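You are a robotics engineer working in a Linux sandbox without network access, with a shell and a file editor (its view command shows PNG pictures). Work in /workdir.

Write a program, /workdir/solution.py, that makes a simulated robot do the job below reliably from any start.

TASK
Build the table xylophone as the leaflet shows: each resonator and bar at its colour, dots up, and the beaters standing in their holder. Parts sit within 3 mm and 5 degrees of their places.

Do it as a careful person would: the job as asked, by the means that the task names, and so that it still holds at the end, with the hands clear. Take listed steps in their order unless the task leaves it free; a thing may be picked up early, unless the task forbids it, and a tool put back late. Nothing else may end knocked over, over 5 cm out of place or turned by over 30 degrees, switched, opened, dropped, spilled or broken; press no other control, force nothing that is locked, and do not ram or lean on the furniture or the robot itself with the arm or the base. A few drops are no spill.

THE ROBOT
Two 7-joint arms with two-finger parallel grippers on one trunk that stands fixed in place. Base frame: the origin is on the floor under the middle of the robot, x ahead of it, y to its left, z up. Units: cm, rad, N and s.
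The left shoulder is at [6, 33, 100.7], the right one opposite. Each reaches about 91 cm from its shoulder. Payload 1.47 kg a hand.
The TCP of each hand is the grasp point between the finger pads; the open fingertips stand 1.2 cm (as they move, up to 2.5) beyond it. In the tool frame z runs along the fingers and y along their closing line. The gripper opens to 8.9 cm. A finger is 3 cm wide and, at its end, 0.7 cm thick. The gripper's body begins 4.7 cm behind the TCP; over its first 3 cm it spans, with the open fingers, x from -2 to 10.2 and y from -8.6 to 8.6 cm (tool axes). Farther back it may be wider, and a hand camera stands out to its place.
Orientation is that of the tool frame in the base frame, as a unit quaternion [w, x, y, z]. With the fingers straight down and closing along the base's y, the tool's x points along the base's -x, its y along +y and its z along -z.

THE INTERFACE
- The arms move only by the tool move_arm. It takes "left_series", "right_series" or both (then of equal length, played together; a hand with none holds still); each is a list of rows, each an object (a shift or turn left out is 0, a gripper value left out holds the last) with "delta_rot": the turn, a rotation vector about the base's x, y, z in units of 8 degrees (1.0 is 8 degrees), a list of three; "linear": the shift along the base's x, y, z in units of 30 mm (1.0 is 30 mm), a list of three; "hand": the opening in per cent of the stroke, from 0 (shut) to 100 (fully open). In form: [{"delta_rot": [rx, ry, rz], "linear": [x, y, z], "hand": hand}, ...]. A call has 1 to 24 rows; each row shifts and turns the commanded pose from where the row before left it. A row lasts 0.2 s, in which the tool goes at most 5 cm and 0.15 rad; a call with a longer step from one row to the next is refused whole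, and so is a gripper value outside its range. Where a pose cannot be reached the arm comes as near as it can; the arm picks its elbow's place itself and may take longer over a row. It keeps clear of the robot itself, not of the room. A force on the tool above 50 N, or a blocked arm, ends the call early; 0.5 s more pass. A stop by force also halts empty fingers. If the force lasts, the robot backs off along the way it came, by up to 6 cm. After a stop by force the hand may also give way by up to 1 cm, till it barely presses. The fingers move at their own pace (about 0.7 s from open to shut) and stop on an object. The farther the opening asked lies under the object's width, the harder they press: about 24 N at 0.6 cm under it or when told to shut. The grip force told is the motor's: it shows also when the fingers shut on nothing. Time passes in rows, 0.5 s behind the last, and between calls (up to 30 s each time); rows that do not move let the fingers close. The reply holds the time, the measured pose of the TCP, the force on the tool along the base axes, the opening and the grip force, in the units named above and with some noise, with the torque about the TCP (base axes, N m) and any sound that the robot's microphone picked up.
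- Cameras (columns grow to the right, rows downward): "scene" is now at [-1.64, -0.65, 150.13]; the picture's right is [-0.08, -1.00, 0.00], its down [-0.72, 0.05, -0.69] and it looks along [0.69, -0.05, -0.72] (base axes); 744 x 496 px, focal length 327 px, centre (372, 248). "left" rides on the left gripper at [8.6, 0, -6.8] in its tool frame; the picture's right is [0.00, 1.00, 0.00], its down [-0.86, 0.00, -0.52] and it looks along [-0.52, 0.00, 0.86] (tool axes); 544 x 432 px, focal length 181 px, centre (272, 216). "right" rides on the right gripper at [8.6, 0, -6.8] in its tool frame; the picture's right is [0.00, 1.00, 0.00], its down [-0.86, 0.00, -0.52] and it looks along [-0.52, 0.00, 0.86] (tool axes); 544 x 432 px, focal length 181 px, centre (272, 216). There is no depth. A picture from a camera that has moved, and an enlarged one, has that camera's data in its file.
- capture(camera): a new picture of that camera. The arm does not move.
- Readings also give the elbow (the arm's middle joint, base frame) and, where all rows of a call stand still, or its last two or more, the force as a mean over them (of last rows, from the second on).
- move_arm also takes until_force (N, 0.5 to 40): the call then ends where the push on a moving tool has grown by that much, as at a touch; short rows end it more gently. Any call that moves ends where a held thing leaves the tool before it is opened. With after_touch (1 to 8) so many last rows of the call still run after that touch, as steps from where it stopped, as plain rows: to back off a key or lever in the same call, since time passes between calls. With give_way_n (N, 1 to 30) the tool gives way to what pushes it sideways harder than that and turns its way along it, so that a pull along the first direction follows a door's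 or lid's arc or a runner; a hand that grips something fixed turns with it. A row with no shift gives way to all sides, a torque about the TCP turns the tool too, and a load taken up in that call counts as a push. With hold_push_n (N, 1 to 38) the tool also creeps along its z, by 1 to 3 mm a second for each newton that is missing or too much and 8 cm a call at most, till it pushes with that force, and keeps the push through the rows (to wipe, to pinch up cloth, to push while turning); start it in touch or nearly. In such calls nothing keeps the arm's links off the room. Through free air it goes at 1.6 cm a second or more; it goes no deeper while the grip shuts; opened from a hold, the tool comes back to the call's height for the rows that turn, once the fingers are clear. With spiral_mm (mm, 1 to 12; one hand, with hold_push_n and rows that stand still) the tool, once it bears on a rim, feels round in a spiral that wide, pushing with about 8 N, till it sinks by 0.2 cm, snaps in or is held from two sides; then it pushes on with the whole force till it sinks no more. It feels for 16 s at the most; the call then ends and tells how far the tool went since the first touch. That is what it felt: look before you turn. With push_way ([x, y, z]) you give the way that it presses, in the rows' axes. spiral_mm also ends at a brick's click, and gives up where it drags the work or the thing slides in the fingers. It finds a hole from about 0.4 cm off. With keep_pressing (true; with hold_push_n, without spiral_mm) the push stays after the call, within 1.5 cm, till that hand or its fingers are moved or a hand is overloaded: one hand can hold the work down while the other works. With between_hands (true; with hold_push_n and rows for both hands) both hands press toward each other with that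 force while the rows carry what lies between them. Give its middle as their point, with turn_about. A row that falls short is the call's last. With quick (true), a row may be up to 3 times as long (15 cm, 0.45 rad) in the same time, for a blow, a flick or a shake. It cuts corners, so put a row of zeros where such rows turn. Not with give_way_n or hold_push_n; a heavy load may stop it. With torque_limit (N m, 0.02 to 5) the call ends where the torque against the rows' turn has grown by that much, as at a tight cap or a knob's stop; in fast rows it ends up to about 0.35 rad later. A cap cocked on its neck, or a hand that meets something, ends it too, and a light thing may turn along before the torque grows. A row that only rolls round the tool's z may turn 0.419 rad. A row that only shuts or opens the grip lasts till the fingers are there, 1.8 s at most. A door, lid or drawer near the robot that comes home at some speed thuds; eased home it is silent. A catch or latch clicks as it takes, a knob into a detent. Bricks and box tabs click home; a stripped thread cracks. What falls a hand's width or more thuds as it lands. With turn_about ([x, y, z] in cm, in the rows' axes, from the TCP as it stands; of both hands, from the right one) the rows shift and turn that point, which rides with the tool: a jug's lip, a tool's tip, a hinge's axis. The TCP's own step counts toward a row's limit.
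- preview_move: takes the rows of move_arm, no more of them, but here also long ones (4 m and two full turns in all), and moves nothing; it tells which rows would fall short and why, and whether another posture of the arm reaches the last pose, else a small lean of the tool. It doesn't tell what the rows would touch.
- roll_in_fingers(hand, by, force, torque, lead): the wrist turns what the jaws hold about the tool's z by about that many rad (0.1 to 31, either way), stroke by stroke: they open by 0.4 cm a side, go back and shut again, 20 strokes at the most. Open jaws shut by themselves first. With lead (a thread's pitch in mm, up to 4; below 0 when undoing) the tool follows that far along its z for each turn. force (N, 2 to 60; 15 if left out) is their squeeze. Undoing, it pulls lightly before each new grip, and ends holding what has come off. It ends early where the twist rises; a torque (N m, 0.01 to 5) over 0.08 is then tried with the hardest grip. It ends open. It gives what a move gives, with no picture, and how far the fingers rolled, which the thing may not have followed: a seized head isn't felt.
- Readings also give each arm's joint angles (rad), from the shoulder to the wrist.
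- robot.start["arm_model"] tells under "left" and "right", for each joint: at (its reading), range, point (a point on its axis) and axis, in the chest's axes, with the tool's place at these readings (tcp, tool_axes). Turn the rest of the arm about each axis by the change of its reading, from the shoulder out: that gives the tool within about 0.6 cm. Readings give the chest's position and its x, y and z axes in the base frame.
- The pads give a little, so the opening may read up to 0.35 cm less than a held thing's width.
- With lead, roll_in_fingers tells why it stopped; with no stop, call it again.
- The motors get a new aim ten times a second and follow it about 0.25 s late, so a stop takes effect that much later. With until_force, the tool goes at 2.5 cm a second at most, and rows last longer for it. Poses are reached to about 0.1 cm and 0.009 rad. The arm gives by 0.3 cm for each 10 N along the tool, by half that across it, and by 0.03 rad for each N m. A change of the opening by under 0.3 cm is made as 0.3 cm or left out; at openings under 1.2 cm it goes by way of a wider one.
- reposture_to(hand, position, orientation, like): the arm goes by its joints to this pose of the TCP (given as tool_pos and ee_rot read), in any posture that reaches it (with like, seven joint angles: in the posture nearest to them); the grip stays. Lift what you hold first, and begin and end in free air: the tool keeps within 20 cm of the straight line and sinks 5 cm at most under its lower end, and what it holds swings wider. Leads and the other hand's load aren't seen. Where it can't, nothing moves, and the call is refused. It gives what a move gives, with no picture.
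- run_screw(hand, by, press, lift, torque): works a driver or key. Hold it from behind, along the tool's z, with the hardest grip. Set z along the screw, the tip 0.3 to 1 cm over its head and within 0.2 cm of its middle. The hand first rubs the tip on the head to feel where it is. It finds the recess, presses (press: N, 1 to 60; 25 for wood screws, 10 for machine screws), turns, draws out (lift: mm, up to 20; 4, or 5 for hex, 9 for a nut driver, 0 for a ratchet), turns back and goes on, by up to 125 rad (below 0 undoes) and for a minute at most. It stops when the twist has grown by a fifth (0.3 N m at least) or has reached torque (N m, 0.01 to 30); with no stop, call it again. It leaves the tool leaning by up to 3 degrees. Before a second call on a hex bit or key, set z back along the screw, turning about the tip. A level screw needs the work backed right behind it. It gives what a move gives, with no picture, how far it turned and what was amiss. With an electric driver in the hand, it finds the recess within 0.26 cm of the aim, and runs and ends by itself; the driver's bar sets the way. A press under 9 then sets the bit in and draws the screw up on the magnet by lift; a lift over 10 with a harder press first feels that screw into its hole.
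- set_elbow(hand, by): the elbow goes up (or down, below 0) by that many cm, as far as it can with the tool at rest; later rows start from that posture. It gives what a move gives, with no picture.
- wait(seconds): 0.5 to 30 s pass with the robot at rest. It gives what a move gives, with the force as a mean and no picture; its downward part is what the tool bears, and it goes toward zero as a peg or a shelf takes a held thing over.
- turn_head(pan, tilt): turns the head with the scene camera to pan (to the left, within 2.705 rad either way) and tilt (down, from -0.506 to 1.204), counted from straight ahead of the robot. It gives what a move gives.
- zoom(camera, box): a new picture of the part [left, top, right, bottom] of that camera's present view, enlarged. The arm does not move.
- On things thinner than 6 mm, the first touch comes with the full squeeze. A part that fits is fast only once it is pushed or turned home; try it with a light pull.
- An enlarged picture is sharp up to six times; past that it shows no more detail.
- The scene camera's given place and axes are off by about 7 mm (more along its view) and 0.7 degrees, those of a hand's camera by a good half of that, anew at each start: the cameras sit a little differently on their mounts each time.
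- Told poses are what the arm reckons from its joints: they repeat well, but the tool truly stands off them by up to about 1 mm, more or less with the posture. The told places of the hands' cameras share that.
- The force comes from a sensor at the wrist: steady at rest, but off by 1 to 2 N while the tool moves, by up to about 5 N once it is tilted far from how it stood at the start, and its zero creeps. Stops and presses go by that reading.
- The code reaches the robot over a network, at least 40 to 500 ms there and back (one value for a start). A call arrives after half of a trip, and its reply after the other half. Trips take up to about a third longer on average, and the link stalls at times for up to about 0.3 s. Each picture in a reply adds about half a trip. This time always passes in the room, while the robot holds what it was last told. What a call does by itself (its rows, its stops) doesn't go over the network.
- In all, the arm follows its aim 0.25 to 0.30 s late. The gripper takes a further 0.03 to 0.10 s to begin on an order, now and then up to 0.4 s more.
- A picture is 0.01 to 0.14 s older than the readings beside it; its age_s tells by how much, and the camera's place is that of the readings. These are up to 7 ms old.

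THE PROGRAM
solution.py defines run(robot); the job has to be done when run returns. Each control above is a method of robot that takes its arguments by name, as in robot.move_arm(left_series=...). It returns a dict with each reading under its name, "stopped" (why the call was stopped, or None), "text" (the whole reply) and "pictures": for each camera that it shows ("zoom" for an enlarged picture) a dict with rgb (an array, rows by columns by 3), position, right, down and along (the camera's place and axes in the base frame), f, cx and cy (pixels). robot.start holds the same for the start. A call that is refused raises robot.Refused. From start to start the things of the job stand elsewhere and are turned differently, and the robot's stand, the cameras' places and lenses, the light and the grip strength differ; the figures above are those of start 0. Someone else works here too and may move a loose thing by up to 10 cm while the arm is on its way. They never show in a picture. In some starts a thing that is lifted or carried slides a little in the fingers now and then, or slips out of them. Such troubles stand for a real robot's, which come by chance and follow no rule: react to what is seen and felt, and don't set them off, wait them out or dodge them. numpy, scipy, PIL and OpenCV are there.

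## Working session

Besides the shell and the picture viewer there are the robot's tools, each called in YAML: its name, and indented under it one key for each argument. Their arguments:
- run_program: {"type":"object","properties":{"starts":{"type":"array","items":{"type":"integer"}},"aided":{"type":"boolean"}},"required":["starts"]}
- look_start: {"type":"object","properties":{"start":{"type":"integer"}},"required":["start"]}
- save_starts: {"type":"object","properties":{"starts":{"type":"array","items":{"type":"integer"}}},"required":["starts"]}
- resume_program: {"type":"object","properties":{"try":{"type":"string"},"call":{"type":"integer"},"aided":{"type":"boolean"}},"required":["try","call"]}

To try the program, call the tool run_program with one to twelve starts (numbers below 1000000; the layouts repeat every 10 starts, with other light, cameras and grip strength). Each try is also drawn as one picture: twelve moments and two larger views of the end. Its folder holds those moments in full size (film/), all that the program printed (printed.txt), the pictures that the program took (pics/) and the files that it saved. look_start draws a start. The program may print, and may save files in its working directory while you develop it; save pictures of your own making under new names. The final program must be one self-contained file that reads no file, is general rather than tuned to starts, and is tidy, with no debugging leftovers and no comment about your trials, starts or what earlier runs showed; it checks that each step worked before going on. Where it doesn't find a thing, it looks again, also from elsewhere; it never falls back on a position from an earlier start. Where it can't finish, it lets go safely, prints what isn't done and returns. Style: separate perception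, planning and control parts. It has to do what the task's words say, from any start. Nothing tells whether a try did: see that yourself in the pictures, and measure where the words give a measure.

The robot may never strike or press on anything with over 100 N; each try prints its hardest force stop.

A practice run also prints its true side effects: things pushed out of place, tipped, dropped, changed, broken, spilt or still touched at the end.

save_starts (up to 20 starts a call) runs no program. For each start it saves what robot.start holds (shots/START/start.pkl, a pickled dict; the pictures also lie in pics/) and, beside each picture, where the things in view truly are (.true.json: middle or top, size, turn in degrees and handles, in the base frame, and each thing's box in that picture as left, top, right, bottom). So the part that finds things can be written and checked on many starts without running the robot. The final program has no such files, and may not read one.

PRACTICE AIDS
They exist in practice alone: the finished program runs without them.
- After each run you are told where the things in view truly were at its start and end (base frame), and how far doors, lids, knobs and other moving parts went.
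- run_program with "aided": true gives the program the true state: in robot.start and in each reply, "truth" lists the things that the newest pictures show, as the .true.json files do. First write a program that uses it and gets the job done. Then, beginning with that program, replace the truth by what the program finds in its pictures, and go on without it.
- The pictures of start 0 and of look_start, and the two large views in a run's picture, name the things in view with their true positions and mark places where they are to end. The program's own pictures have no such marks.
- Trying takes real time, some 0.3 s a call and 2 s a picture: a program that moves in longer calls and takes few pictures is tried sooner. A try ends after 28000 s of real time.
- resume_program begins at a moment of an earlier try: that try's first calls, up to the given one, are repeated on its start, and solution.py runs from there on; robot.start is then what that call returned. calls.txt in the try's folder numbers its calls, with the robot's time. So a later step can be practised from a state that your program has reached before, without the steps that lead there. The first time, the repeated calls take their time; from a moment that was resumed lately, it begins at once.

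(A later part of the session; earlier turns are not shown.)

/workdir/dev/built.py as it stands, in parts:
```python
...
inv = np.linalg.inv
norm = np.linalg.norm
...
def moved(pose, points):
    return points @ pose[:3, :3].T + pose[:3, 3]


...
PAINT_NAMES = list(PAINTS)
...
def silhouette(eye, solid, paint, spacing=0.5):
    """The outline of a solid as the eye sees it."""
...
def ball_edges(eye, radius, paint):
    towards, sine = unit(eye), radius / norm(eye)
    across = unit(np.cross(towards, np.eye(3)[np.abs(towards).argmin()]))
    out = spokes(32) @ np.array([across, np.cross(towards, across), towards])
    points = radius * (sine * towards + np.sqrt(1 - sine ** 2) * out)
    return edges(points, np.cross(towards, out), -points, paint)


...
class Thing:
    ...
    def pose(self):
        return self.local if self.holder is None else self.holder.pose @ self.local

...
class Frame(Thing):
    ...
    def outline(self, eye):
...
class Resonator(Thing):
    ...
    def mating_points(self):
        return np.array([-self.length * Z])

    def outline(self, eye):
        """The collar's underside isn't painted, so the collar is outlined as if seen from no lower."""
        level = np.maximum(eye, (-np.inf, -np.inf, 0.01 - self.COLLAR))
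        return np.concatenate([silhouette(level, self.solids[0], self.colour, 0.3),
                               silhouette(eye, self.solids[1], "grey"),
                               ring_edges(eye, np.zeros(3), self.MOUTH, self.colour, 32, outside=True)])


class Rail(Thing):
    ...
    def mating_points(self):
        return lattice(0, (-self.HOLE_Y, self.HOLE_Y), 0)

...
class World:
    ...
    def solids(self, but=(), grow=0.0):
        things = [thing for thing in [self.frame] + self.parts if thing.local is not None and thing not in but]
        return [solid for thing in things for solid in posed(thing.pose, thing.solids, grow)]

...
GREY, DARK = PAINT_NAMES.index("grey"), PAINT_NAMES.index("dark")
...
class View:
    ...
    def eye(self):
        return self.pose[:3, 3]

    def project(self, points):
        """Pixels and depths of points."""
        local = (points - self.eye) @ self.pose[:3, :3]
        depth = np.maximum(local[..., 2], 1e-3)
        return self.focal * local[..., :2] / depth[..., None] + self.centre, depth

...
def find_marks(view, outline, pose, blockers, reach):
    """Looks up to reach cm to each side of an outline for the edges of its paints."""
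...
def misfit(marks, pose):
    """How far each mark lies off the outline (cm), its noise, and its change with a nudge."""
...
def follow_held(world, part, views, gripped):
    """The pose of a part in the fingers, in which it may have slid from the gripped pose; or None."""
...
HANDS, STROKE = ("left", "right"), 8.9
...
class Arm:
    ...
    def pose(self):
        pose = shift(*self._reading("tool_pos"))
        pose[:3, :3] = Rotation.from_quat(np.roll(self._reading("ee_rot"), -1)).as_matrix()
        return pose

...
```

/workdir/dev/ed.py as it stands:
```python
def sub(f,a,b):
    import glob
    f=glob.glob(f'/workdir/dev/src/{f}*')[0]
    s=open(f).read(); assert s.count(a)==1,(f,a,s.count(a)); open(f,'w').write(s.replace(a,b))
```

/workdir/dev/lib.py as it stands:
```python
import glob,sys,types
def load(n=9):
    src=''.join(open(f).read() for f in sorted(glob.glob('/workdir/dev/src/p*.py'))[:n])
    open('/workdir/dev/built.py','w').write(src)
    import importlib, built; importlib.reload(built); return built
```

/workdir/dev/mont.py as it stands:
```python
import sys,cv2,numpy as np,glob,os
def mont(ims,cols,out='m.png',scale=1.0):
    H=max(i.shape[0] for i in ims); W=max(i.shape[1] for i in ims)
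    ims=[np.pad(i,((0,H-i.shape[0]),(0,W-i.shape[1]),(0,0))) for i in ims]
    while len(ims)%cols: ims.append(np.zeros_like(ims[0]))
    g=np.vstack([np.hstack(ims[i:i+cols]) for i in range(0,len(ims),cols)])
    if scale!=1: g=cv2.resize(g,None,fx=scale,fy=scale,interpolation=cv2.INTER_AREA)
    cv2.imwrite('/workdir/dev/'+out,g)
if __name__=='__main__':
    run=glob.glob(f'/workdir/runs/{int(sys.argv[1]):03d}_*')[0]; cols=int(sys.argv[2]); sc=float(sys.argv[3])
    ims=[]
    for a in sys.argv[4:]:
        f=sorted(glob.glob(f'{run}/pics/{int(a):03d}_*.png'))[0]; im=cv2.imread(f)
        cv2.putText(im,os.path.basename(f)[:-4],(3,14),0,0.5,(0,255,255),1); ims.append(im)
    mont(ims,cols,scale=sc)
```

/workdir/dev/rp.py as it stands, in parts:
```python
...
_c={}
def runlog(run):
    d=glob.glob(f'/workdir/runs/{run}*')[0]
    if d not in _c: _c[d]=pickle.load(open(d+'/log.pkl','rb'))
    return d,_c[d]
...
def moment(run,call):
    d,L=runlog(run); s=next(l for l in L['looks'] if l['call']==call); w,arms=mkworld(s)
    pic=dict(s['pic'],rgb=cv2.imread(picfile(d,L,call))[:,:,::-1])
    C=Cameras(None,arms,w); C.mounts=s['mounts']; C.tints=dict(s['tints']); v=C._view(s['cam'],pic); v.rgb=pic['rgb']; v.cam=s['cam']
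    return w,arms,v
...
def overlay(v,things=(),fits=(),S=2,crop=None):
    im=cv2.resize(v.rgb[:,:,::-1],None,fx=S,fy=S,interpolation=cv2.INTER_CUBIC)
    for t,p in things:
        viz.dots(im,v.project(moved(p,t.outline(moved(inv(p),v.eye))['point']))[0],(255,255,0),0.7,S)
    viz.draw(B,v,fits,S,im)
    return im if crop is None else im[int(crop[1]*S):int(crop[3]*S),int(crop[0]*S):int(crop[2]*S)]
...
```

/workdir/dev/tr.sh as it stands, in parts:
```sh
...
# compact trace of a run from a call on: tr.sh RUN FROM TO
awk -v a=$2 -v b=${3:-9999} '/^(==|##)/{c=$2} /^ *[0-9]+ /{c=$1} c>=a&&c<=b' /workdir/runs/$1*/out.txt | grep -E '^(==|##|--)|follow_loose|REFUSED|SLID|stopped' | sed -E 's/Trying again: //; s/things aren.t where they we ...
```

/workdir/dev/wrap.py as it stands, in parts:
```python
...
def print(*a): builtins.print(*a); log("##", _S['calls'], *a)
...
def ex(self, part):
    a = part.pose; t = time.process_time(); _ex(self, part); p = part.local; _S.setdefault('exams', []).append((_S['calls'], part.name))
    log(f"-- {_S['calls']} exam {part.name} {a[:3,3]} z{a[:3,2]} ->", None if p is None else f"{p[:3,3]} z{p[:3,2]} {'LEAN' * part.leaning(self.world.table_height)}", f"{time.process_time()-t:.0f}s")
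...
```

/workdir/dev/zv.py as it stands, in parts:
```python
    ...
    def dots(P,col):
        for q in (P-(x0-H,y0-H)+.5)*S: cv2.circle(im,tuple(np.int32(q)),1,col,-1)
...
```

View /workdir/dev/m.png

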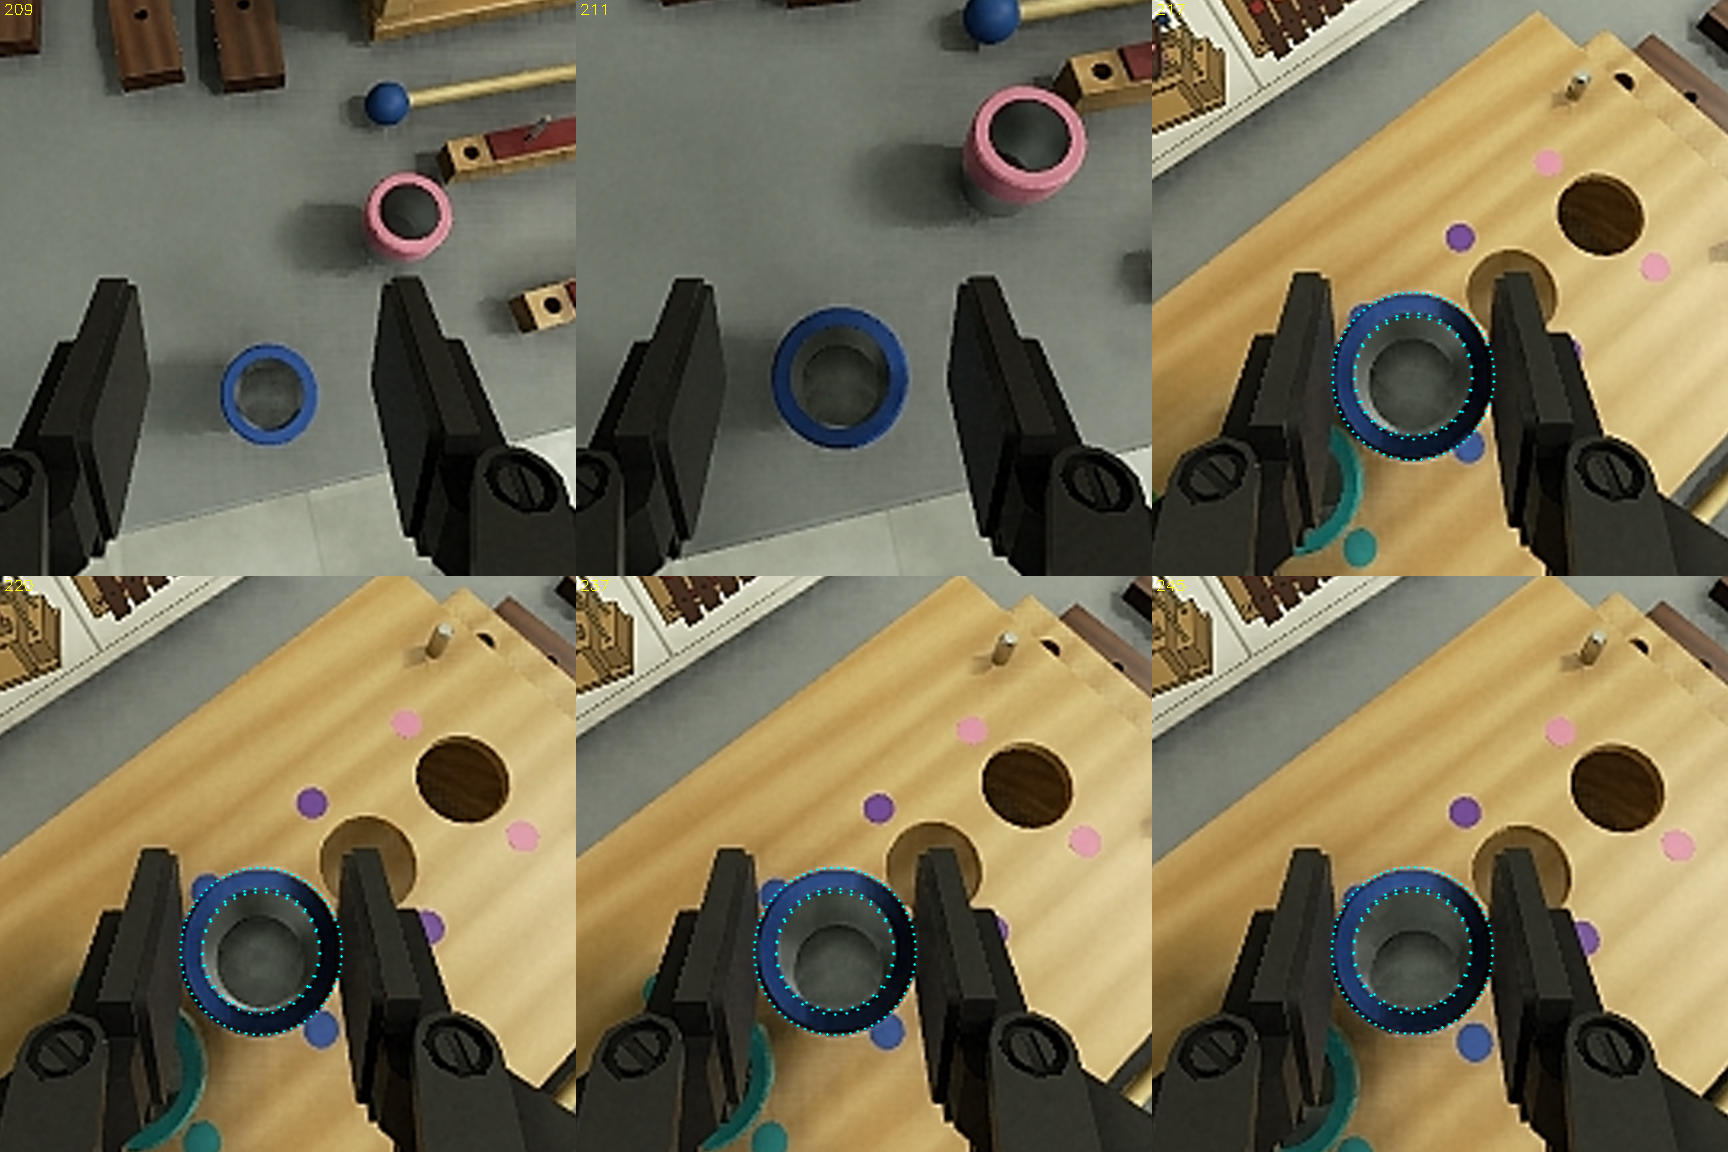

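```bash
cd /workdir/dev; cat > t73.py <<'E'
import glob,re,sys,collections
C=collections.defaultdict(collections.Counter); ex=[]
for d in sorted(sum([glob.glob(f'/workdir/runs/{r}*') for r in sys.argv[1:]],[])):
    cur=None; rows=[]
    for l in open(d+'/out.txt'):
        if l.startswith('=='):
            kind=next(k for k in ('resonator','rail','bar','beater') if k in l); cur=[kind,0,None,l.split()[1],'STAGE' in l]; rows.append(cur)
        elif cur:
            m=re.match(r' *(\d+) t\d+ move . n\d+ \[ *([-\d.]+) +([-\d.]+) +([-\d.]+) *\].* G ',l)
            if m and float(m[4])>84.5: cur[1]+=1
            if l.startswith('##') and 'again' in l and not cur[2]: cur[2]=l.split('again:')[1].strip()[:40]
    for r in rows:
        if not r[4] and r[1]:
            C[r[0]][(r[1]-1,bool(r[2]))]+=1
            if r[1]>4: ex.append((d[14:],r[3],r[0],r[1]-1,r[2]))
for k in C: print(k,sorted(C[k].items()))
for e in ex: print(e)
E
python3 t73.py 026 028 029 030 036 037 038;  awk '/^== 660/,/^## 847/' ../runs/038_start115/out.txt | cut -c1-120 | sed 's/stopped in row.*/STOP/' | grep -E " G |SLID|follow_held" | awk '/ G /{print;n=0;next} n++<1' | head -70
```

```text
resonator [((0, False), 273), ((1, False), 260), ((2, False), 3), ((3, False), 2), ((4, False), 2), ((5, False), 1), ((6, False), 1), ((11, False), 1), ((11, True), 1)]
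rail [((0, False), 125), ((1, False), 6), ((2, False), 1), ((7, False), 2)]
bar [((0, False), 515), ((1, False), 10), ((2, False), 2), ((3, False), 2), ((6, False), 2)]
beater [((1, False), 120), ((1, True), 2), ((2, False), 7), ((3, False), 3), ((4, False), 1), ((11, True), 1)]
('026_start42', '34', 'resonator', 5, None)
('026_start46', '216', 'resonator', 11, None)
('026_start46', '449', 'rail', 7, None)
('028_start53', '90', 'resonator', 6, None)
('036_start95', '27', 'resonator', 4, None)
('037_start103', '216', 'rail', 7, None)
('037_start107', '421', 'bar', 6, None)
('037_start107', '483', 'bar', 6, None)
('037_start108', '525', 'beater', 4, None)
('038_start115', '27', 'resonator', 4, None)
('038_start115', '204', 'resonator', 11, "the blue resonator doesn't go in.")
('038_start115', '660', 'beater', 11, "the beater 2 doesn't go in.")
 669 t1304 move l n12 [ 56.08 -27.01  77.43] az-60.7 p42.2 r0.7 w3.19 F[1.7, 2.0, 0.3] G  
 670 t1307 move l n11 [ 55.98 -27.01  76.87] az-60.5 p42.2 r0.7 w3.19 F[1.4, 2.0, 1.1] G STOP
       follow_held beater 2 [ 0.03 -0.06  0.02 -0.84 -1.05  0.  ] s0.88 n65
 680 t1327 move l n24 [ 72.06 -19.06  94.83] az-37.2 p43.5 r0.3 w0.76 F[1.4, 2.4, 0.8] G STOP
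       follow_held beater 2 [ 0.01 -0.04 -0.01 -0.23 -0.85 -0.  ] s0.83 n57
 689 t1338 move l n24 [ 71.96 -18.76  94.78] az-37.6 p44.0 r-0.1 w0.76 F[1.4, 2.5, 1.0] G STOP
       follow_held beater 2 [-0.01 -0.02  0.14 -0.23 -0.76  0.  ] s0.91 n61
 698 t1350 move l n24 [ 71.97 -18.91  94.77] az-37.7 p44.5 r-0.2 w0.76 F[1.5, 2.2, 0.9] G STOP
       follow_held beater 2 [ 0.01 -0.04  0.04 -0.38 -0.75  0.  ] s0.93 n57
 707 t1361 move l n24 [ 72.07 -18.83  94.77] az-38.1 p44.4 r-0.2 w0.76 F[1.8, 2.2, 0.7] G STOP
       follow_held beater 2 [ 0.01 -0.01  0.11 -0.37 -0.73  0.  ] s0.94 n59
 716 t1372 move l n24 [ 72.17 -18.88  94.75] az-37.5 p44.8 r0.3 w0.76 F[1.7, 2.4, 0.9] G STOP
       follow_held beater 2 [-0.01 -0.03  0.12 -0.45 -0.73 -0.01] s0.92 n59
 725 t1384 move l n24 [ 72.21 -18.73  94.75] az-38.0 p44.6 r-0.1 w0.76 F[1.4, 2.3, 0.6] G STOP
       follow_held beater 2 [-0.01 -0.03  0.11 -0.24 -0.64  0.  ] s0.92 n58
 735 t1396 move l n24 [ 72.15 -19.15  94.72] az-37.6 p45.7 r0.0 w0.76 F[1.5, 2.3, 1.1] G STOP
       follow_held beater 2 [-0.01 -0.04  0.09 -0.41 -0.74  0.  ] s0.92 n60
 744 t1408 move l n24 [ 72.07 -18.99  94.72] az-37.7 p46.1 r-0.1 w0.76 F[1.6, 2.4, 1.0] G STOP
       follow_held beater 2 [-0.02 -0.05  0.09 -0.33 -0.73  0.  ] s0.90 n60
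 754 t1420 move l n24 [ 72.35 -18.98  94.67] az-38.3 p46.6 r-0.0 w0.76 F[1.7, 2.1, 0.7] G STOP
       follow_held beater 2 [-0.02 -0.04  0.12 -0.42 -0.86  0.  ] s0.88 n58
 763 t1432 move l n24 [ 72.22 -19.09  94.66] az-38.6 p47.0 r-0.3 w0.76 F[1.6, 2.3, 0.9] G STOP
       follow_held beater 2 [ 0.   -0.03  0.07 -0.4  -0.78  0.01] s0.94 n63
 772 t1443 move l n24 [ 72.08 -18.82  94.65] az-38.2 p46.9 r0.1 w0.76 F[2.0, 2.1, 0.7] G STOP
       follow_held beater 2 [ 0.   -0.03  0.05 -0.25 -0.68 -0.  ] s0.97 n63
 782 t1456 move l n24 [ 72.41 -18.72  94.66] az-38.1 p46.7 r0.3 w0.76 F[2.1, 2.3, 1.0] G STOP
       follow_held beater 2 [ 0.01 -0.04  0.01 -0.38 -0.58 -0.  ] s0.88 n53
 790 t1477 move l n13 [ 55.75 -27.24  76.97] az-60.6 p39.7 r0.1 w0.76 F[1.8, 1.7, 1.7] G STOP
 807 t1507 move l n12 [ 57.01 -29.37  77.37] az-60.4 p41.7 r0.1 w3.15 F[1.5, 2.3, 0.5] G  
 808 t1510 move l n11 [ 57.01 -29.39  76.86] az-60.1 p41.7 r-0.1 w3.15 F[1.6, 2.1, 0.9] G STOP
       follow_held beater 2 [-0.01 -0.08  0.   -0.36 -0.61 -0.  ] s0.79 n41
 819 t1530 move l n24 [ 71.93 -18.97  92.22] az-30.9 p44.6 r-0.5 w0.76 F[2.1, 2.3, 1.4] G STOP
       follow_held beater 2 [-0.02 -0.06  0.   -0.25 -0.37  0.  ] s0.79 n33
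 828 t1542 move l n24 [ 71.79 -19.15  92.16] az-29.9 p45.7 r0.0 w0.76 F[1.6, 2.4, 0.7] G STOP
       follow_held beater 2 [-0.   -0.02  0.    0.   -0.25  0.  ] s0.91 n42
 837 t1556 move l n24 [ 71.97 -19.14  87.94] az-28.9 p45.7 r-0.0 w0.76 F[1.1, 2.6, 0.2] G  
 838 t1558 move l n4 [ 71.95 -19.1   87.35] az-28.9 p45.6 r-0.0 w0.76 F[1.2, 2.5, 0.1] G  
       follow_held beater 2 [ 0.03  0.05  0.    0.24 -0.19  0.  ] s1.00 n14
```

```bash
cd /workdir/dev; cat > t74.py <<'E'
from rp import *
run=sys.argv[1]; d,L=runlog(run); ims=[]
calls=[l['call'] for l in L['looks']]
for c in map(int,sys.argv[2:]):
    c=min(x for x in calls if x>=c)
    w,a,v=moment(run,c); b=next(t for t in w.parts if t.holder in a.values())
    tip=moved(b.pose,b.mating_points())[0]; px=v.project(tip)[0]; r=70*v.focal/543
    S=290/r
    im=overlay(v,[(b,b.pose),(w.frame,w.frame.pose)],S=S,crop=(px[0]-r,px[1]-r,px[0]+r,px[1]+r)).copy()
    im=cv2.resize(im,(430,430)); cv2.putText(im,str(c),(3,14),0,0.5,(0,255,255),1); ims.append(im)
mont(ims,4)
E
awk '/^== 660/,/^## 847/' ../runs/038_start115/out.txt | cut -c1-120 | sed 's/stopped in row.*/STOP/' | sed -n 14,52p; python3 t74.py 038_start115 676 677 681 685 690 694 699 708
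```

```text
 671 t1308 move l n2 [ 56.   -27.01  76.97] az-60.7 p42.2 r0.7 w3.19 F[1.5, 2.3, 0.1]   
 672 t1310 move l n1 [ 56.   -27.02  76.97] az-60.7 p42.2 r0.7 w0.76 F[1.4, 2.3, 0.5]   
 673 t1312 move l n3 [ 56.01 -27.01  78.96] az-60.7 p42.2 r0.7 w0.76 F[1.6, 1.9, 0.0]   
 674 t1317 move l n24 [ 68.   -20.92  95.96] az-39.0 p39.6 r-25.0 w0.76 F[1.3, 1.7, 0.1]   
 675 t1320 move l n9 [ 72.03 -18.91  96.36] az-37.9 p45.2 r-0.3 w0.76 F[1.3, 2.5, 0.0]   
 676 look left
       follow_held beater 2 [ 0.03 -0.06  0.02 -0.84 -1.05  0.  ] s0.88 n65
       follow_frame frame [-0.08  0.19  0.22 -0.31  0.3   0.13] s0.77 n426
 677 look left
       follow_held beater 2 [ 0.05 -0.05  0.05 -1.42 -1.47  0.01] s0.88 n108
       SLID [-0.07  0.    0.05  0.22  2.04 -0.  ]
 678 t1323 move l n2 [ 71.95 -18.86  94.97] az-37.1 p43.5 r0.4 w0.76 F[1.1, 2.0, -0.1]   
 679 t1325 move l n2 [ 72.03 -18.98  94.97] az-37.1 p43.5 r0.4 w0.76 F[1.3, 2.3, 0.0]   
 680 t1327 move l n24 [ 72.06 -19.06  94.83] az-37.2 p43.5 r0.3 w0.76 F[1.4, 2.4, 0.8] G STOP
 681 look left
       follow_held beater 2 [ 0.01 -0.04 -0.01 -0.23 -0.85 -0.  ] s0.83 n57
 682 t1329 move l n2 [ 72.02 -19.05  95.3 ] az-37.1 p43.4 r0.4 w0.76 F[1.6, 2.3, 0.3]   
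 683 look left
       follow_held beater 2 [ 0.05 -0.01 -0.01 -0.38 -0.84 -0.01] s0.92 n67
       follow_frame frame [-0.23  0.31  0.22 -0.2   0.25  0.05] s0.76 n432
 684 t1331 move l n3 [ 71.45 -19.23  97.55] az-37.8 p42.5 r-0.4 w0.76 F[1.3, 2.2, -0.3]   
 685 look left
       follow_held beater 2 [ 0.01 -0.04 -0.01 -0.34 -0.81  0.  ] s0.92 n73
       follow_frame frame [-0.05 -0.04  0.23 -0.31  0.25 -0.03] s0.77 n460
 686 look left
       follow_held beater 2 [-0.04 -0.02 -0.05  0.45  0.3  -0.01] s0.89 n113
 687 t1334 move l n3 [ 71.76 -18.63  95.23] az-37.7 p43.8 r-0.1 w0.76 F[1.2, 2.2, 0.1]   
 688 t1336 move l n2 [ 71.97 -18.74  95.24] az-37.6 p43.8 r-0.1 w0.76 F[1.3, 2.4, -0.2]   
 689 t1338 move l n24 [ 71.96 -18.76  94.78] az-37.6 p44.0 r-0.1 w0.76 F[1.4, 2.5, 1.0] G STOP
 690 look left
       follow_held beater 2 [-0.01 -0.02  0.14 -0.23 -0.76  0.  ] s0.91 n61
 691 t1340 move l n2 [ 71.91 -18.75  95.58] az-37.7 p44.1 r-0.2 w0.76 F[1.2, 2.1, 0.0]   
 692 look left
       follow_held beater 2 [ 0.02 -0.    0.14 -0.42 -0.82  0.  ] s0.92 n67
       follow_frame frame [-0.2   0.27  0.23 -0.26  0.21 -0.12] s0.76 n441
 693 t1342 move l n3 [ 71.54 -19.37  97.46] az-38.4 p43.3 r-0.8 w0.76 F[1.6, 2.2, 0.0]   
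 694 look left
       follow_held beater 2 [ 0.03 -0.02 -0.07 -0.19 -0.43  0.  ] s0.94 n75
       follow_frame frame [-0.03 -0.    0.22 -0.36  0.31  0.09] s0.81 n466
```

View /workdir/dev/m.png

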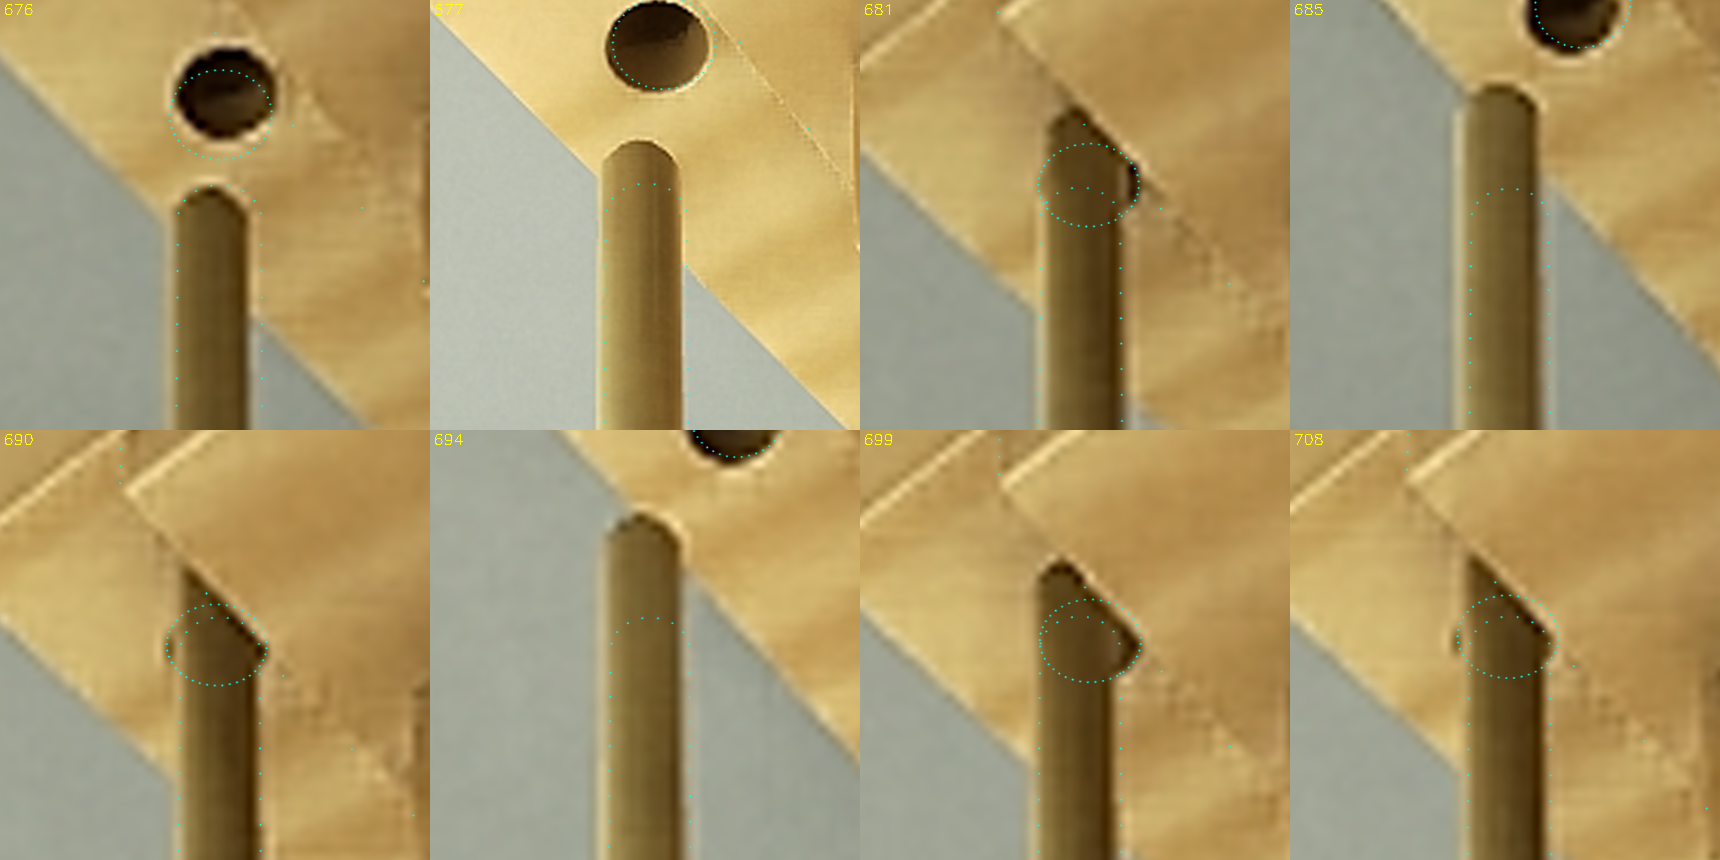

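```bash
cd /workdir/dev; cat lib.py | head -30; cat > t75.py <<'E'
# first close-up aim of each held beater: tip estimate (tool frame) with the present source
from rp import *
import re
out={}
for d in sorted(sum([glob.glob(f'/workdir/runs/{r}*') for r in sys.argv[2:]],[])):
    run=d.split('/')[-1]; _,L=runlog(run); looks=L['looks']; done=set()
    starts=[(int(l.split()[1]),'STAGE' in l) for l in open(d+'/out.txt') if l.startswith('==') and 'beater' in l]
    allst=[int(l.split()[1]) for l in open(d+'/out.txt') if l.startswith('==')]+[9999]
    for c0,stage in starts:
        if stage: continue
        c1=min(x for x in allst if x>c0)
        held=[l for l in looks if c0<l['call']<c1 and any(h in HANDS for _,h in l['things'])]
        z=next((i for i,l in enumerate(held) if l['pic']['f']>400),None)
        if z is None: continue
        w0,a0,_=moment(run,held[0]['call']); g=next(t for t in w0.parts if t.holder in a0.values()).local
        w,a,v=moment(run,held[z-1]['call']); _,_,zv=moment(run,held[z]['call'])
        b=next(t for t in w.parts if t.holder in a.values()); arm=b.holder
        p=follow_held(w,b,[v,zv],arm.pose@g)
        tip=lambda P: moved(inv(arm.pose)@P,b.mating_points())[0]
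        out[run,held[z-1]['call']]=dict(p=p,tip=None if p is None else tip(p),tip0=tip(arm.pose@g),zoom=held[z]['call'])
    _c.clear() if '_c' in dir() else None
pickle.dump(out,open(sys.argv[1],'wb')); print(len(out))
E
sed -i 's/^from rp import \*/from rp import *\nfrom rp import _c/' t75.py; OMP_NUM_THREADS=1 timeout 560 python3 t75.py t75_a.pkl 028 029 030 036 037 038
```

```text
import glob,sys,types
def load(n=9):
    src=''.join(open(f).read() for f in sorted(glob.glob('/workdir/dev/src/p*.py'))[:n])
    open('/workdir/dev/built.py','w').write(src)
    import importlib, built; importlib.reload(built); return built
115
```

```bash
cd /workdir/dev; cp -r src src_v13; PYTHONPATH=. python3 - <<'E'
from ed import sub
sub('p2', '''    "rosewood": (22''', '''    "stick": (38, 7, 0.28, 0.62, 0.55, 9.0),
    "rosewood": (22''')
sub('p2', '''silhouette(eye, self.solids[0], "wood", 0.3), ball_edges''', '''silhouette(eye, self.solids[0], "stick", 0.3), ball_edges''')
sub('p3', '''GREY, DARK = PAINT_NAMES.index("grey"), PAINT_NAMES.index("dark")''', '''GREY, DARK, STICK = map(PAINT_NAMES.index, ("grey", "dark", "stick"))''')
sub('p3', '''("grey", "wood", "rosewood")]''', '''("grey", "wood", "stick", "rosewood")]''')
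sub('p3', '''    drop = match[:, :-8] - match[:, 8:]
    drop = np.where(outline["paint"][:, None] == DARK, 1.4 * (0.9 - light[:, :-8] / light[:, 8:]), drop)
''', '''    drop, shade = match[:, :-8] - match[:, 8:], 1.4 * (0.9 - light[:, :-8] / light[:, 8:])
    paints = outline["paint"][:, None]
    drop = np.select([paints == DARK, paints == STICK], [shade, np.maximum(drop, shade)], drop)
''')
E
OMP_NUM_THREADS=1 timeout 560 python3 t75.py t75_b.pkl 028 029 030 036 037 038
cat > t76.py <<'E'
from rp import *
A,Bb=[pickle.load(open(f,'rb')) for f in sys.argv[1:3]]
ks=[k for k in A if A[k]['tip'] is not None and Bb[k]['tip'] is not None]; print(len(A),len(ks),[k for k in A if k not in ks])
D=np.array([Bb[k]['tip']-A[k]['tip'] for k in ks]); print('diff',D.mean(0),D.std(0))
for n,S in (('a',A),('b',Bb)):
    E=np.array([S[k]['tip']-S[k]['tip0'] for k in ks]); print(n,E.mean(0),E.std(0))
o=np.argsort(-norm(D,axis=1))[:12]; ims=[]
for i in o:
    k=ks[i]; print(k,D[i],A[k]['tip']-A[k]['tip0'])
    w,a,v=moment(k[0],A[k]['zoom']); b=next(t for t in w.parts if t.holder in a.values())
    px=v.project(moved(Bb[k]['p'],b.mating_points())[0])[0]; r=45; S=4
    im=overlay(v,[(b,A[k]['p'])],S=S)
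    viz.dots(im,v.project(moved(Bb[k]['p'],b.outline(moved(inv(Bb[k]['p']),v.eye))['point']))[0],(255,0,255),1.2,S)
    ims.append(cv2.resize(im[int(max(px[1]-r,0)*S):int((px[1]+r)*S),int(max(px[0]-r,0)*S):int((px[0]+r)*S)],(360,360)))
mont(ims,4)
E
python3 t76.py t75_a.pkl t75_b.pkl
```

```text
115
115 115 []
diff [0. 0. 0.] [0.08 0.   0.06]
a [ 0.03 -0.04 -0.01] [0.17 0.15 0.14]
b [ 0.03 -0.04 -0.01] [0.15 0.15 0.12]
('030_start77', 492) [-0.51 -0.01  0.31] [ 0.4  -0.21 -0.17]
('038_start115', 676) [ 0.52 -0.   -0.25] [-0.56 -0.08  0.49]
('030_start75', 492) [-0.34 -0.    0.3 ] [ 0.24 -0.01 -0.23]
('038_start115', 814) [ 0.3  -0.01 -0.17] [-0.43 -0.07  0.4 ]
('037_start108', 541) [ 0.21 -0.   -0.22] [-0.32 -0.02  0.5 ]
('037_start105', 497) [ 0.16 -0.01 -0.09] [-0.16  0.11  0.17]
('028_start58', 509) [ 0.12 -0.   -0.12] [-0.16 -0.01  0.19]
('030_start78', 496) [ 0.1  0.  -0.1] [-0.19 -0.02  0.22]
('029_start68', 550) [ 0.05  0.   -0.04] [-0.09  0.02  0.1 ]
('028_start54', 473) [ 0.02  0.   -0.01] [ 0.33  0.07 -0.23]
('030_start71', 506) [-0.    0.    0.02] [ 0.2  -0.12 -0.07]
('029_start64', 468) [-0.01  0.    0.02] [-0.07 -0.27  0.14]
```

View /workdir/dev/m.png

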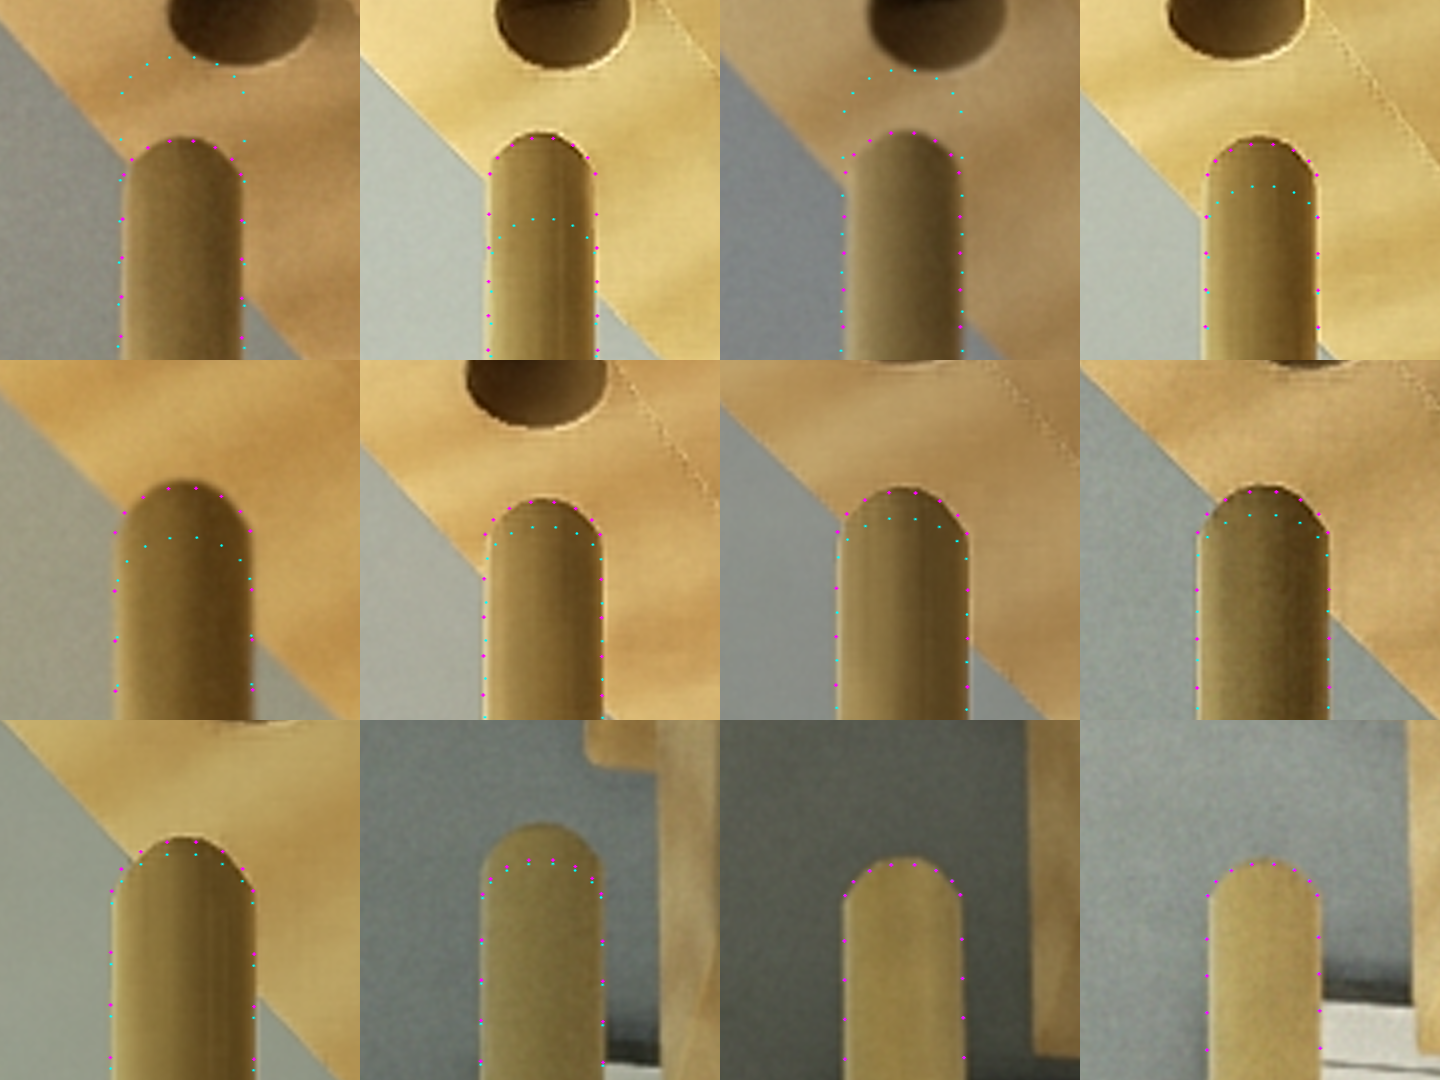

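```bash
cd /workdir/dev; PYTHONPATH=. python3 - <<'E'
from ed import sub
sub('p2', '''"stick": (38, 7, 0.28, 0.62, 0.55, 9.0)''', '''"stick": (41, 10, 0.28, 0.66, 0.5, 9.0)''')
E
OMP_NUM_THREADS=1 timeout 560 python3 t75.py t75_c.pkl 028 029 030 036 037 038; python3 t76.py t75_b.pkl t75_c.pkl; cat t63.py t68.py
```

```text
115
115 115 []
diff [ 0. -0. -0.] [0.   0.   0.02]
a [ 0.03 -0.04 -0.01] [0.15 0.15 0.12]
b [ 0.03 -0.04 -0.01] [0.15 0.15 0.12]
('038_start115', 676) [-0.   -0.01 -0.17] [-0.04 -0.08  0.24]
('038_start115', 814) [ 0.01 -0.   -0.04] [-0.13 -0.08  0.23]
('030_start75', 467) [0.   0.   0.03] [ 0.04 -0.19  0.01]
('036_start94', 554) [ 0.02 -0.   -0.01] [ 0.37 -0.17 -0.25]
('038_start119', 520) [-0.   -0.    0.01] [-0.1  -0.23  0.07]
('028_start57', 796) [ 0.   -0.   -0.01] [ 0.13 -0.14 -0.1 ]
('029_start62', 470) [ 0.01  0.   -0.01] [ 0.17 -0.17 -0.17]
('028_start53', 549) [ 0.   -0.   -0.01] [ 0.29 -0.21 -0.21]
('036_start95', 509) [-0.   -0.    0.01] [ 0.03  0.05 -0.07]
('030_start71', 532) [-0.   -0.    0.01] [ 0.22  0.   -0.19]
('028_start53', 522) [-0.   -0.    0.01] [-0.11 -0.22  0.06]
('030_start72', 463) [0.   0.   0.01] [-0.19 -0.15  0.15]
# seat checks with the built code
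from rp import *
import re
n=0
for d in sorted(sum([glob.glob(f'/workdir/runs/{r}*') for r in sys.argv[1:]],[])):
    r=d.split('/')[-1]; c=None
    for l in open(d+'/out.txt'):
        m=re.match(r' *(\d+) look (\w+)',l)
        if m: c=int(m[1]); cam=m[2]
        m=re.match(r' +seated_pose (\w+ bar|pin rail \d)',l)
        if m:
            try: w,a,v=moment(r,c)
            except Exception as e: continue
            p=follow_frame(w,v)
            if p is None: continue
            w.frame.put(p); t=named(w,m[1]); n+=1
            if seated_pose(w,t,v) is None:
                q=caught_pose(w,t,v); print(r,c,cam,m[1],l.split(']')[1].strip(),None if q is None else step_between(w.seat(t),q),flush=True)
print(n)
# first survey of logged runs with the built code: quality of every find
from rp import *
import os,rp
seen=set(); Q=[]; k=0
for d in sorted(glob.glob('/workdir/runs/0[23]*'),reverse=True):
    r=d.split('/')[-1]; st=r.split('start')[1]
    if st in seen or not os.path.exists(d+'/log.pkl') or r<'020' or r[:3] in('033',): continue
    try:
        _,L=runlog(r); c0=min(L['states'])
        if c0>60: continue
    except Exception as e: continue
    seen.add(st); k+=1
    if k%2!=int(sys.argv[1]): rp._c.clear(); continue
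    w0,_=mkworld(L['states'][c0])
    calls=[l['call'] for l in L['looks'] if l['cam']=='scene' and l['call']<=c0]; calls=[c for c in calls if c>15][3:6]
    ms=[moment(r,c) for c in calls]; w=ms[0][0]; w.frame.put(w0.frame.pose); vs=[m[2] for m in ms]
    b=Builder.__new__(Builder); b.world=w; b.look_for_lost(vs)
    for t,t0 in zip(w.parts,w0.parts):
        if t.local is None: print(r,t.name,'LOST',t0.local is None); continue
        twins=[x for x in w0.parts if x.kind==t.kind and x.local is not None]
        e=min([norm(t.pose[:3,3]-x.pose[:3,3]) for x in twins],default=99)
        q=max(quality(v,t,track(w,t,[v],t.pose,RESTING,.4)) for v in vs); Q.append((q,r,t.name))
        if e>0.6 or t.upset(): print(r,t.name,'moved',round(e,1),t.upset(),t.pose[:3,3])
    rp._c.clear()
print(len(Q),[(round(float(q),2),r[-2:],n) for q,r,n in sorted(Q)[:14]])
```

View /workdir/dev/m.png

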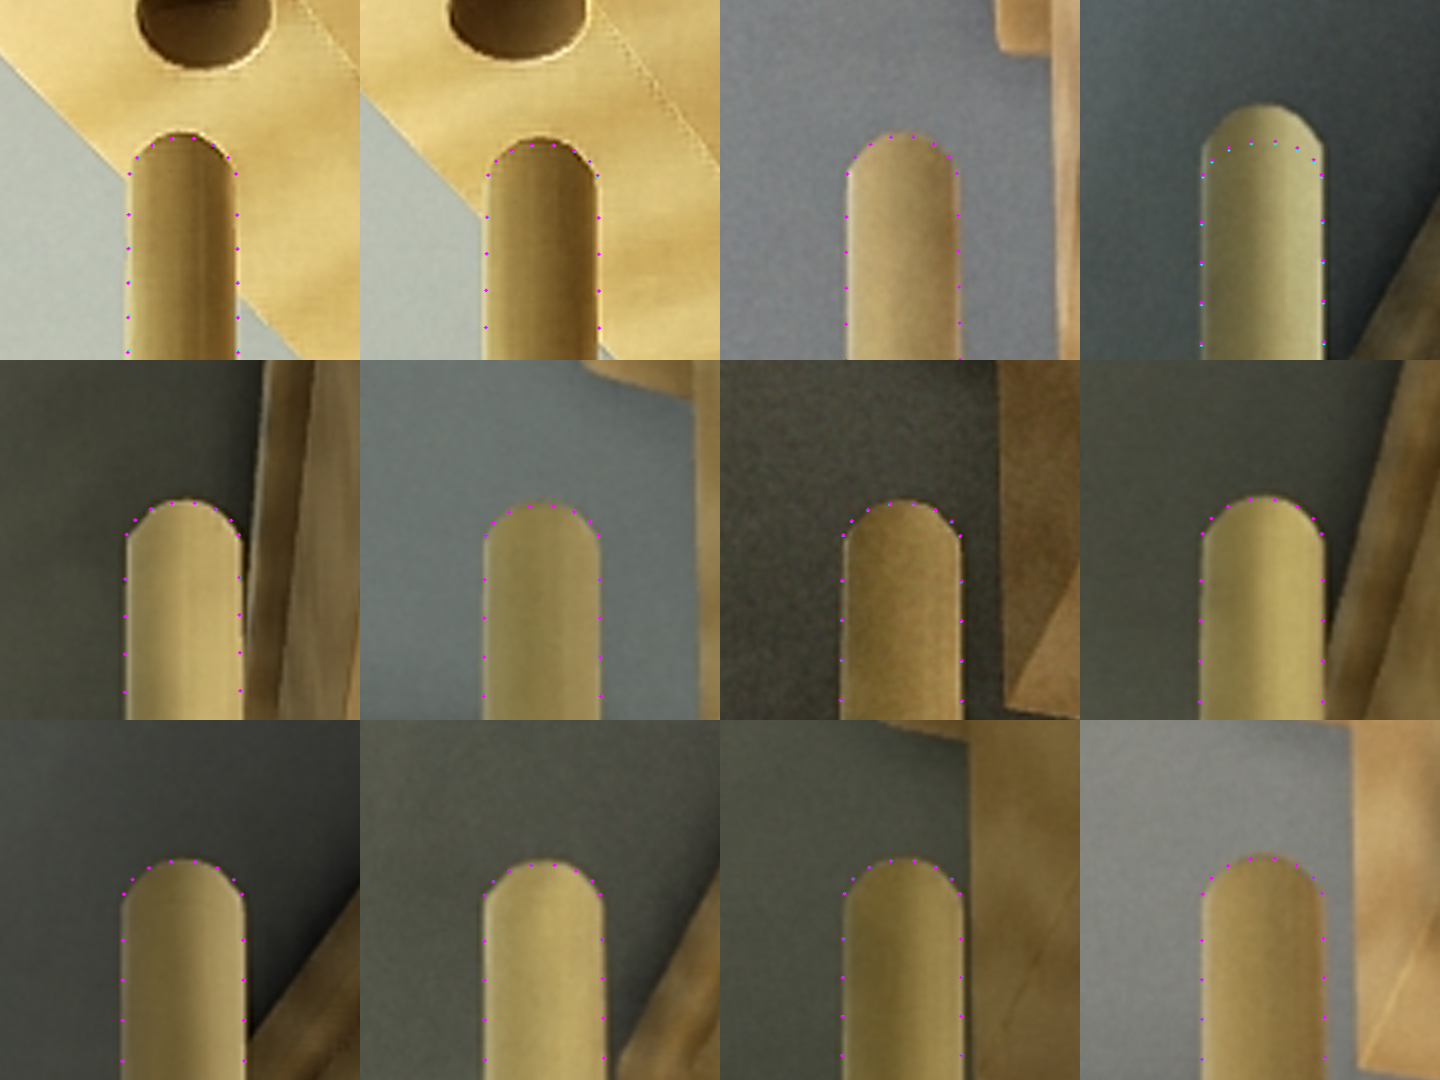

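```bash
cd /workdir/dev; cat > t77.py <<'E'
from rp import *
from rp import _c
S=[pickle.load(open(f,'rb')) for f in sys.argv[1:]]; R=[]
for k in S[0]:
    w,a,v=moment(k[0],S[0][k]['zoom']); b=next(t for t in w.parts if t.holder in a.values()); row=[]
    for s in S:
        p=s[k]['p']; o=silhouette(moved(inv(p),v.eye),b.solids[0],'stick',0.1); o=o[(o['point'][:,2]<0.01-b.LENGTH)]
        m=find_marks(v,o,p,[],0.7); e=misfit(m,p)[0] if len(m.points)>3 else np.array([9.])
        row.append(np.percentile(abs(e),70))
    R.append(row)
    if max(row)>0.08: print(k,np.array(row))
    if len(_c)>3: _c.clear()
print(np.median(R,0),(np.array(R)>0.08).sum(0))
for s in S: E=np.array([s[k]['tip']-s[k]['tip0'] for k in s]); print(E.mean(0),E.std(0))
E
PYTHONPATH=. python3 - <<'E'
from ed import sub
sub('p2', '''        return np.concatenate([silhouette(eye, self.solids[0], "stick", 0.3), ball_edges(eye, self.BALL, "blue")])
''', '''        """The tip is outlined densely, since the sides don't tell how far the stick has swung towards the eye."""
        sides, dense = (silhouette(eye, self.solids[0], "stick", spacing) for spacing in (0.3, 0.12))
        tip = dense[dense["point"][:, 2] < 0.01 - self.LENGTH]
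        return np.concatenate([sides, tip, ball_edges(eye, self.BALL, "blue")])
''')
E
OMP_NUM_THREADS=1 timeout 400 python3 t75.py t75_d.pkl 028 029 030 036 037 038; python3 t77.py t75_a.pkl t75_c.pkl t75_d.pkl
```

```text
115
('028_start54', 473) [0.22 0.19 0.18]
('028_start58', 509) [0.11 0.03 0.03]
('030_start75', 492) [0.48 0.05 0.08]
('030_start77', 492) [0.51 0.05 0.04]
('030_start78', 496) [0.14 0.03 0.03]
('036_start94', 554) [0.2  0.18 0.17]
('037_start105', 497) [0.18 0.16 0.15]
('037_start108', 541) [0.2  0.04 0.04]
('038_start115', 676) [0.21 0.08 0.15]
('038_start115', 814) [0.3  0.05 0.04]
[0.02 0.02 0.02] [10  3  5]
[ 0.03 -0.04 -0.01] [0.17 0.15 0.14]
[ 0.03 -0.04 -0.01] [0.15 0.15 0.12]
[ 0.03 -0.04  0.01] [0.15 0.15 0.12]
```

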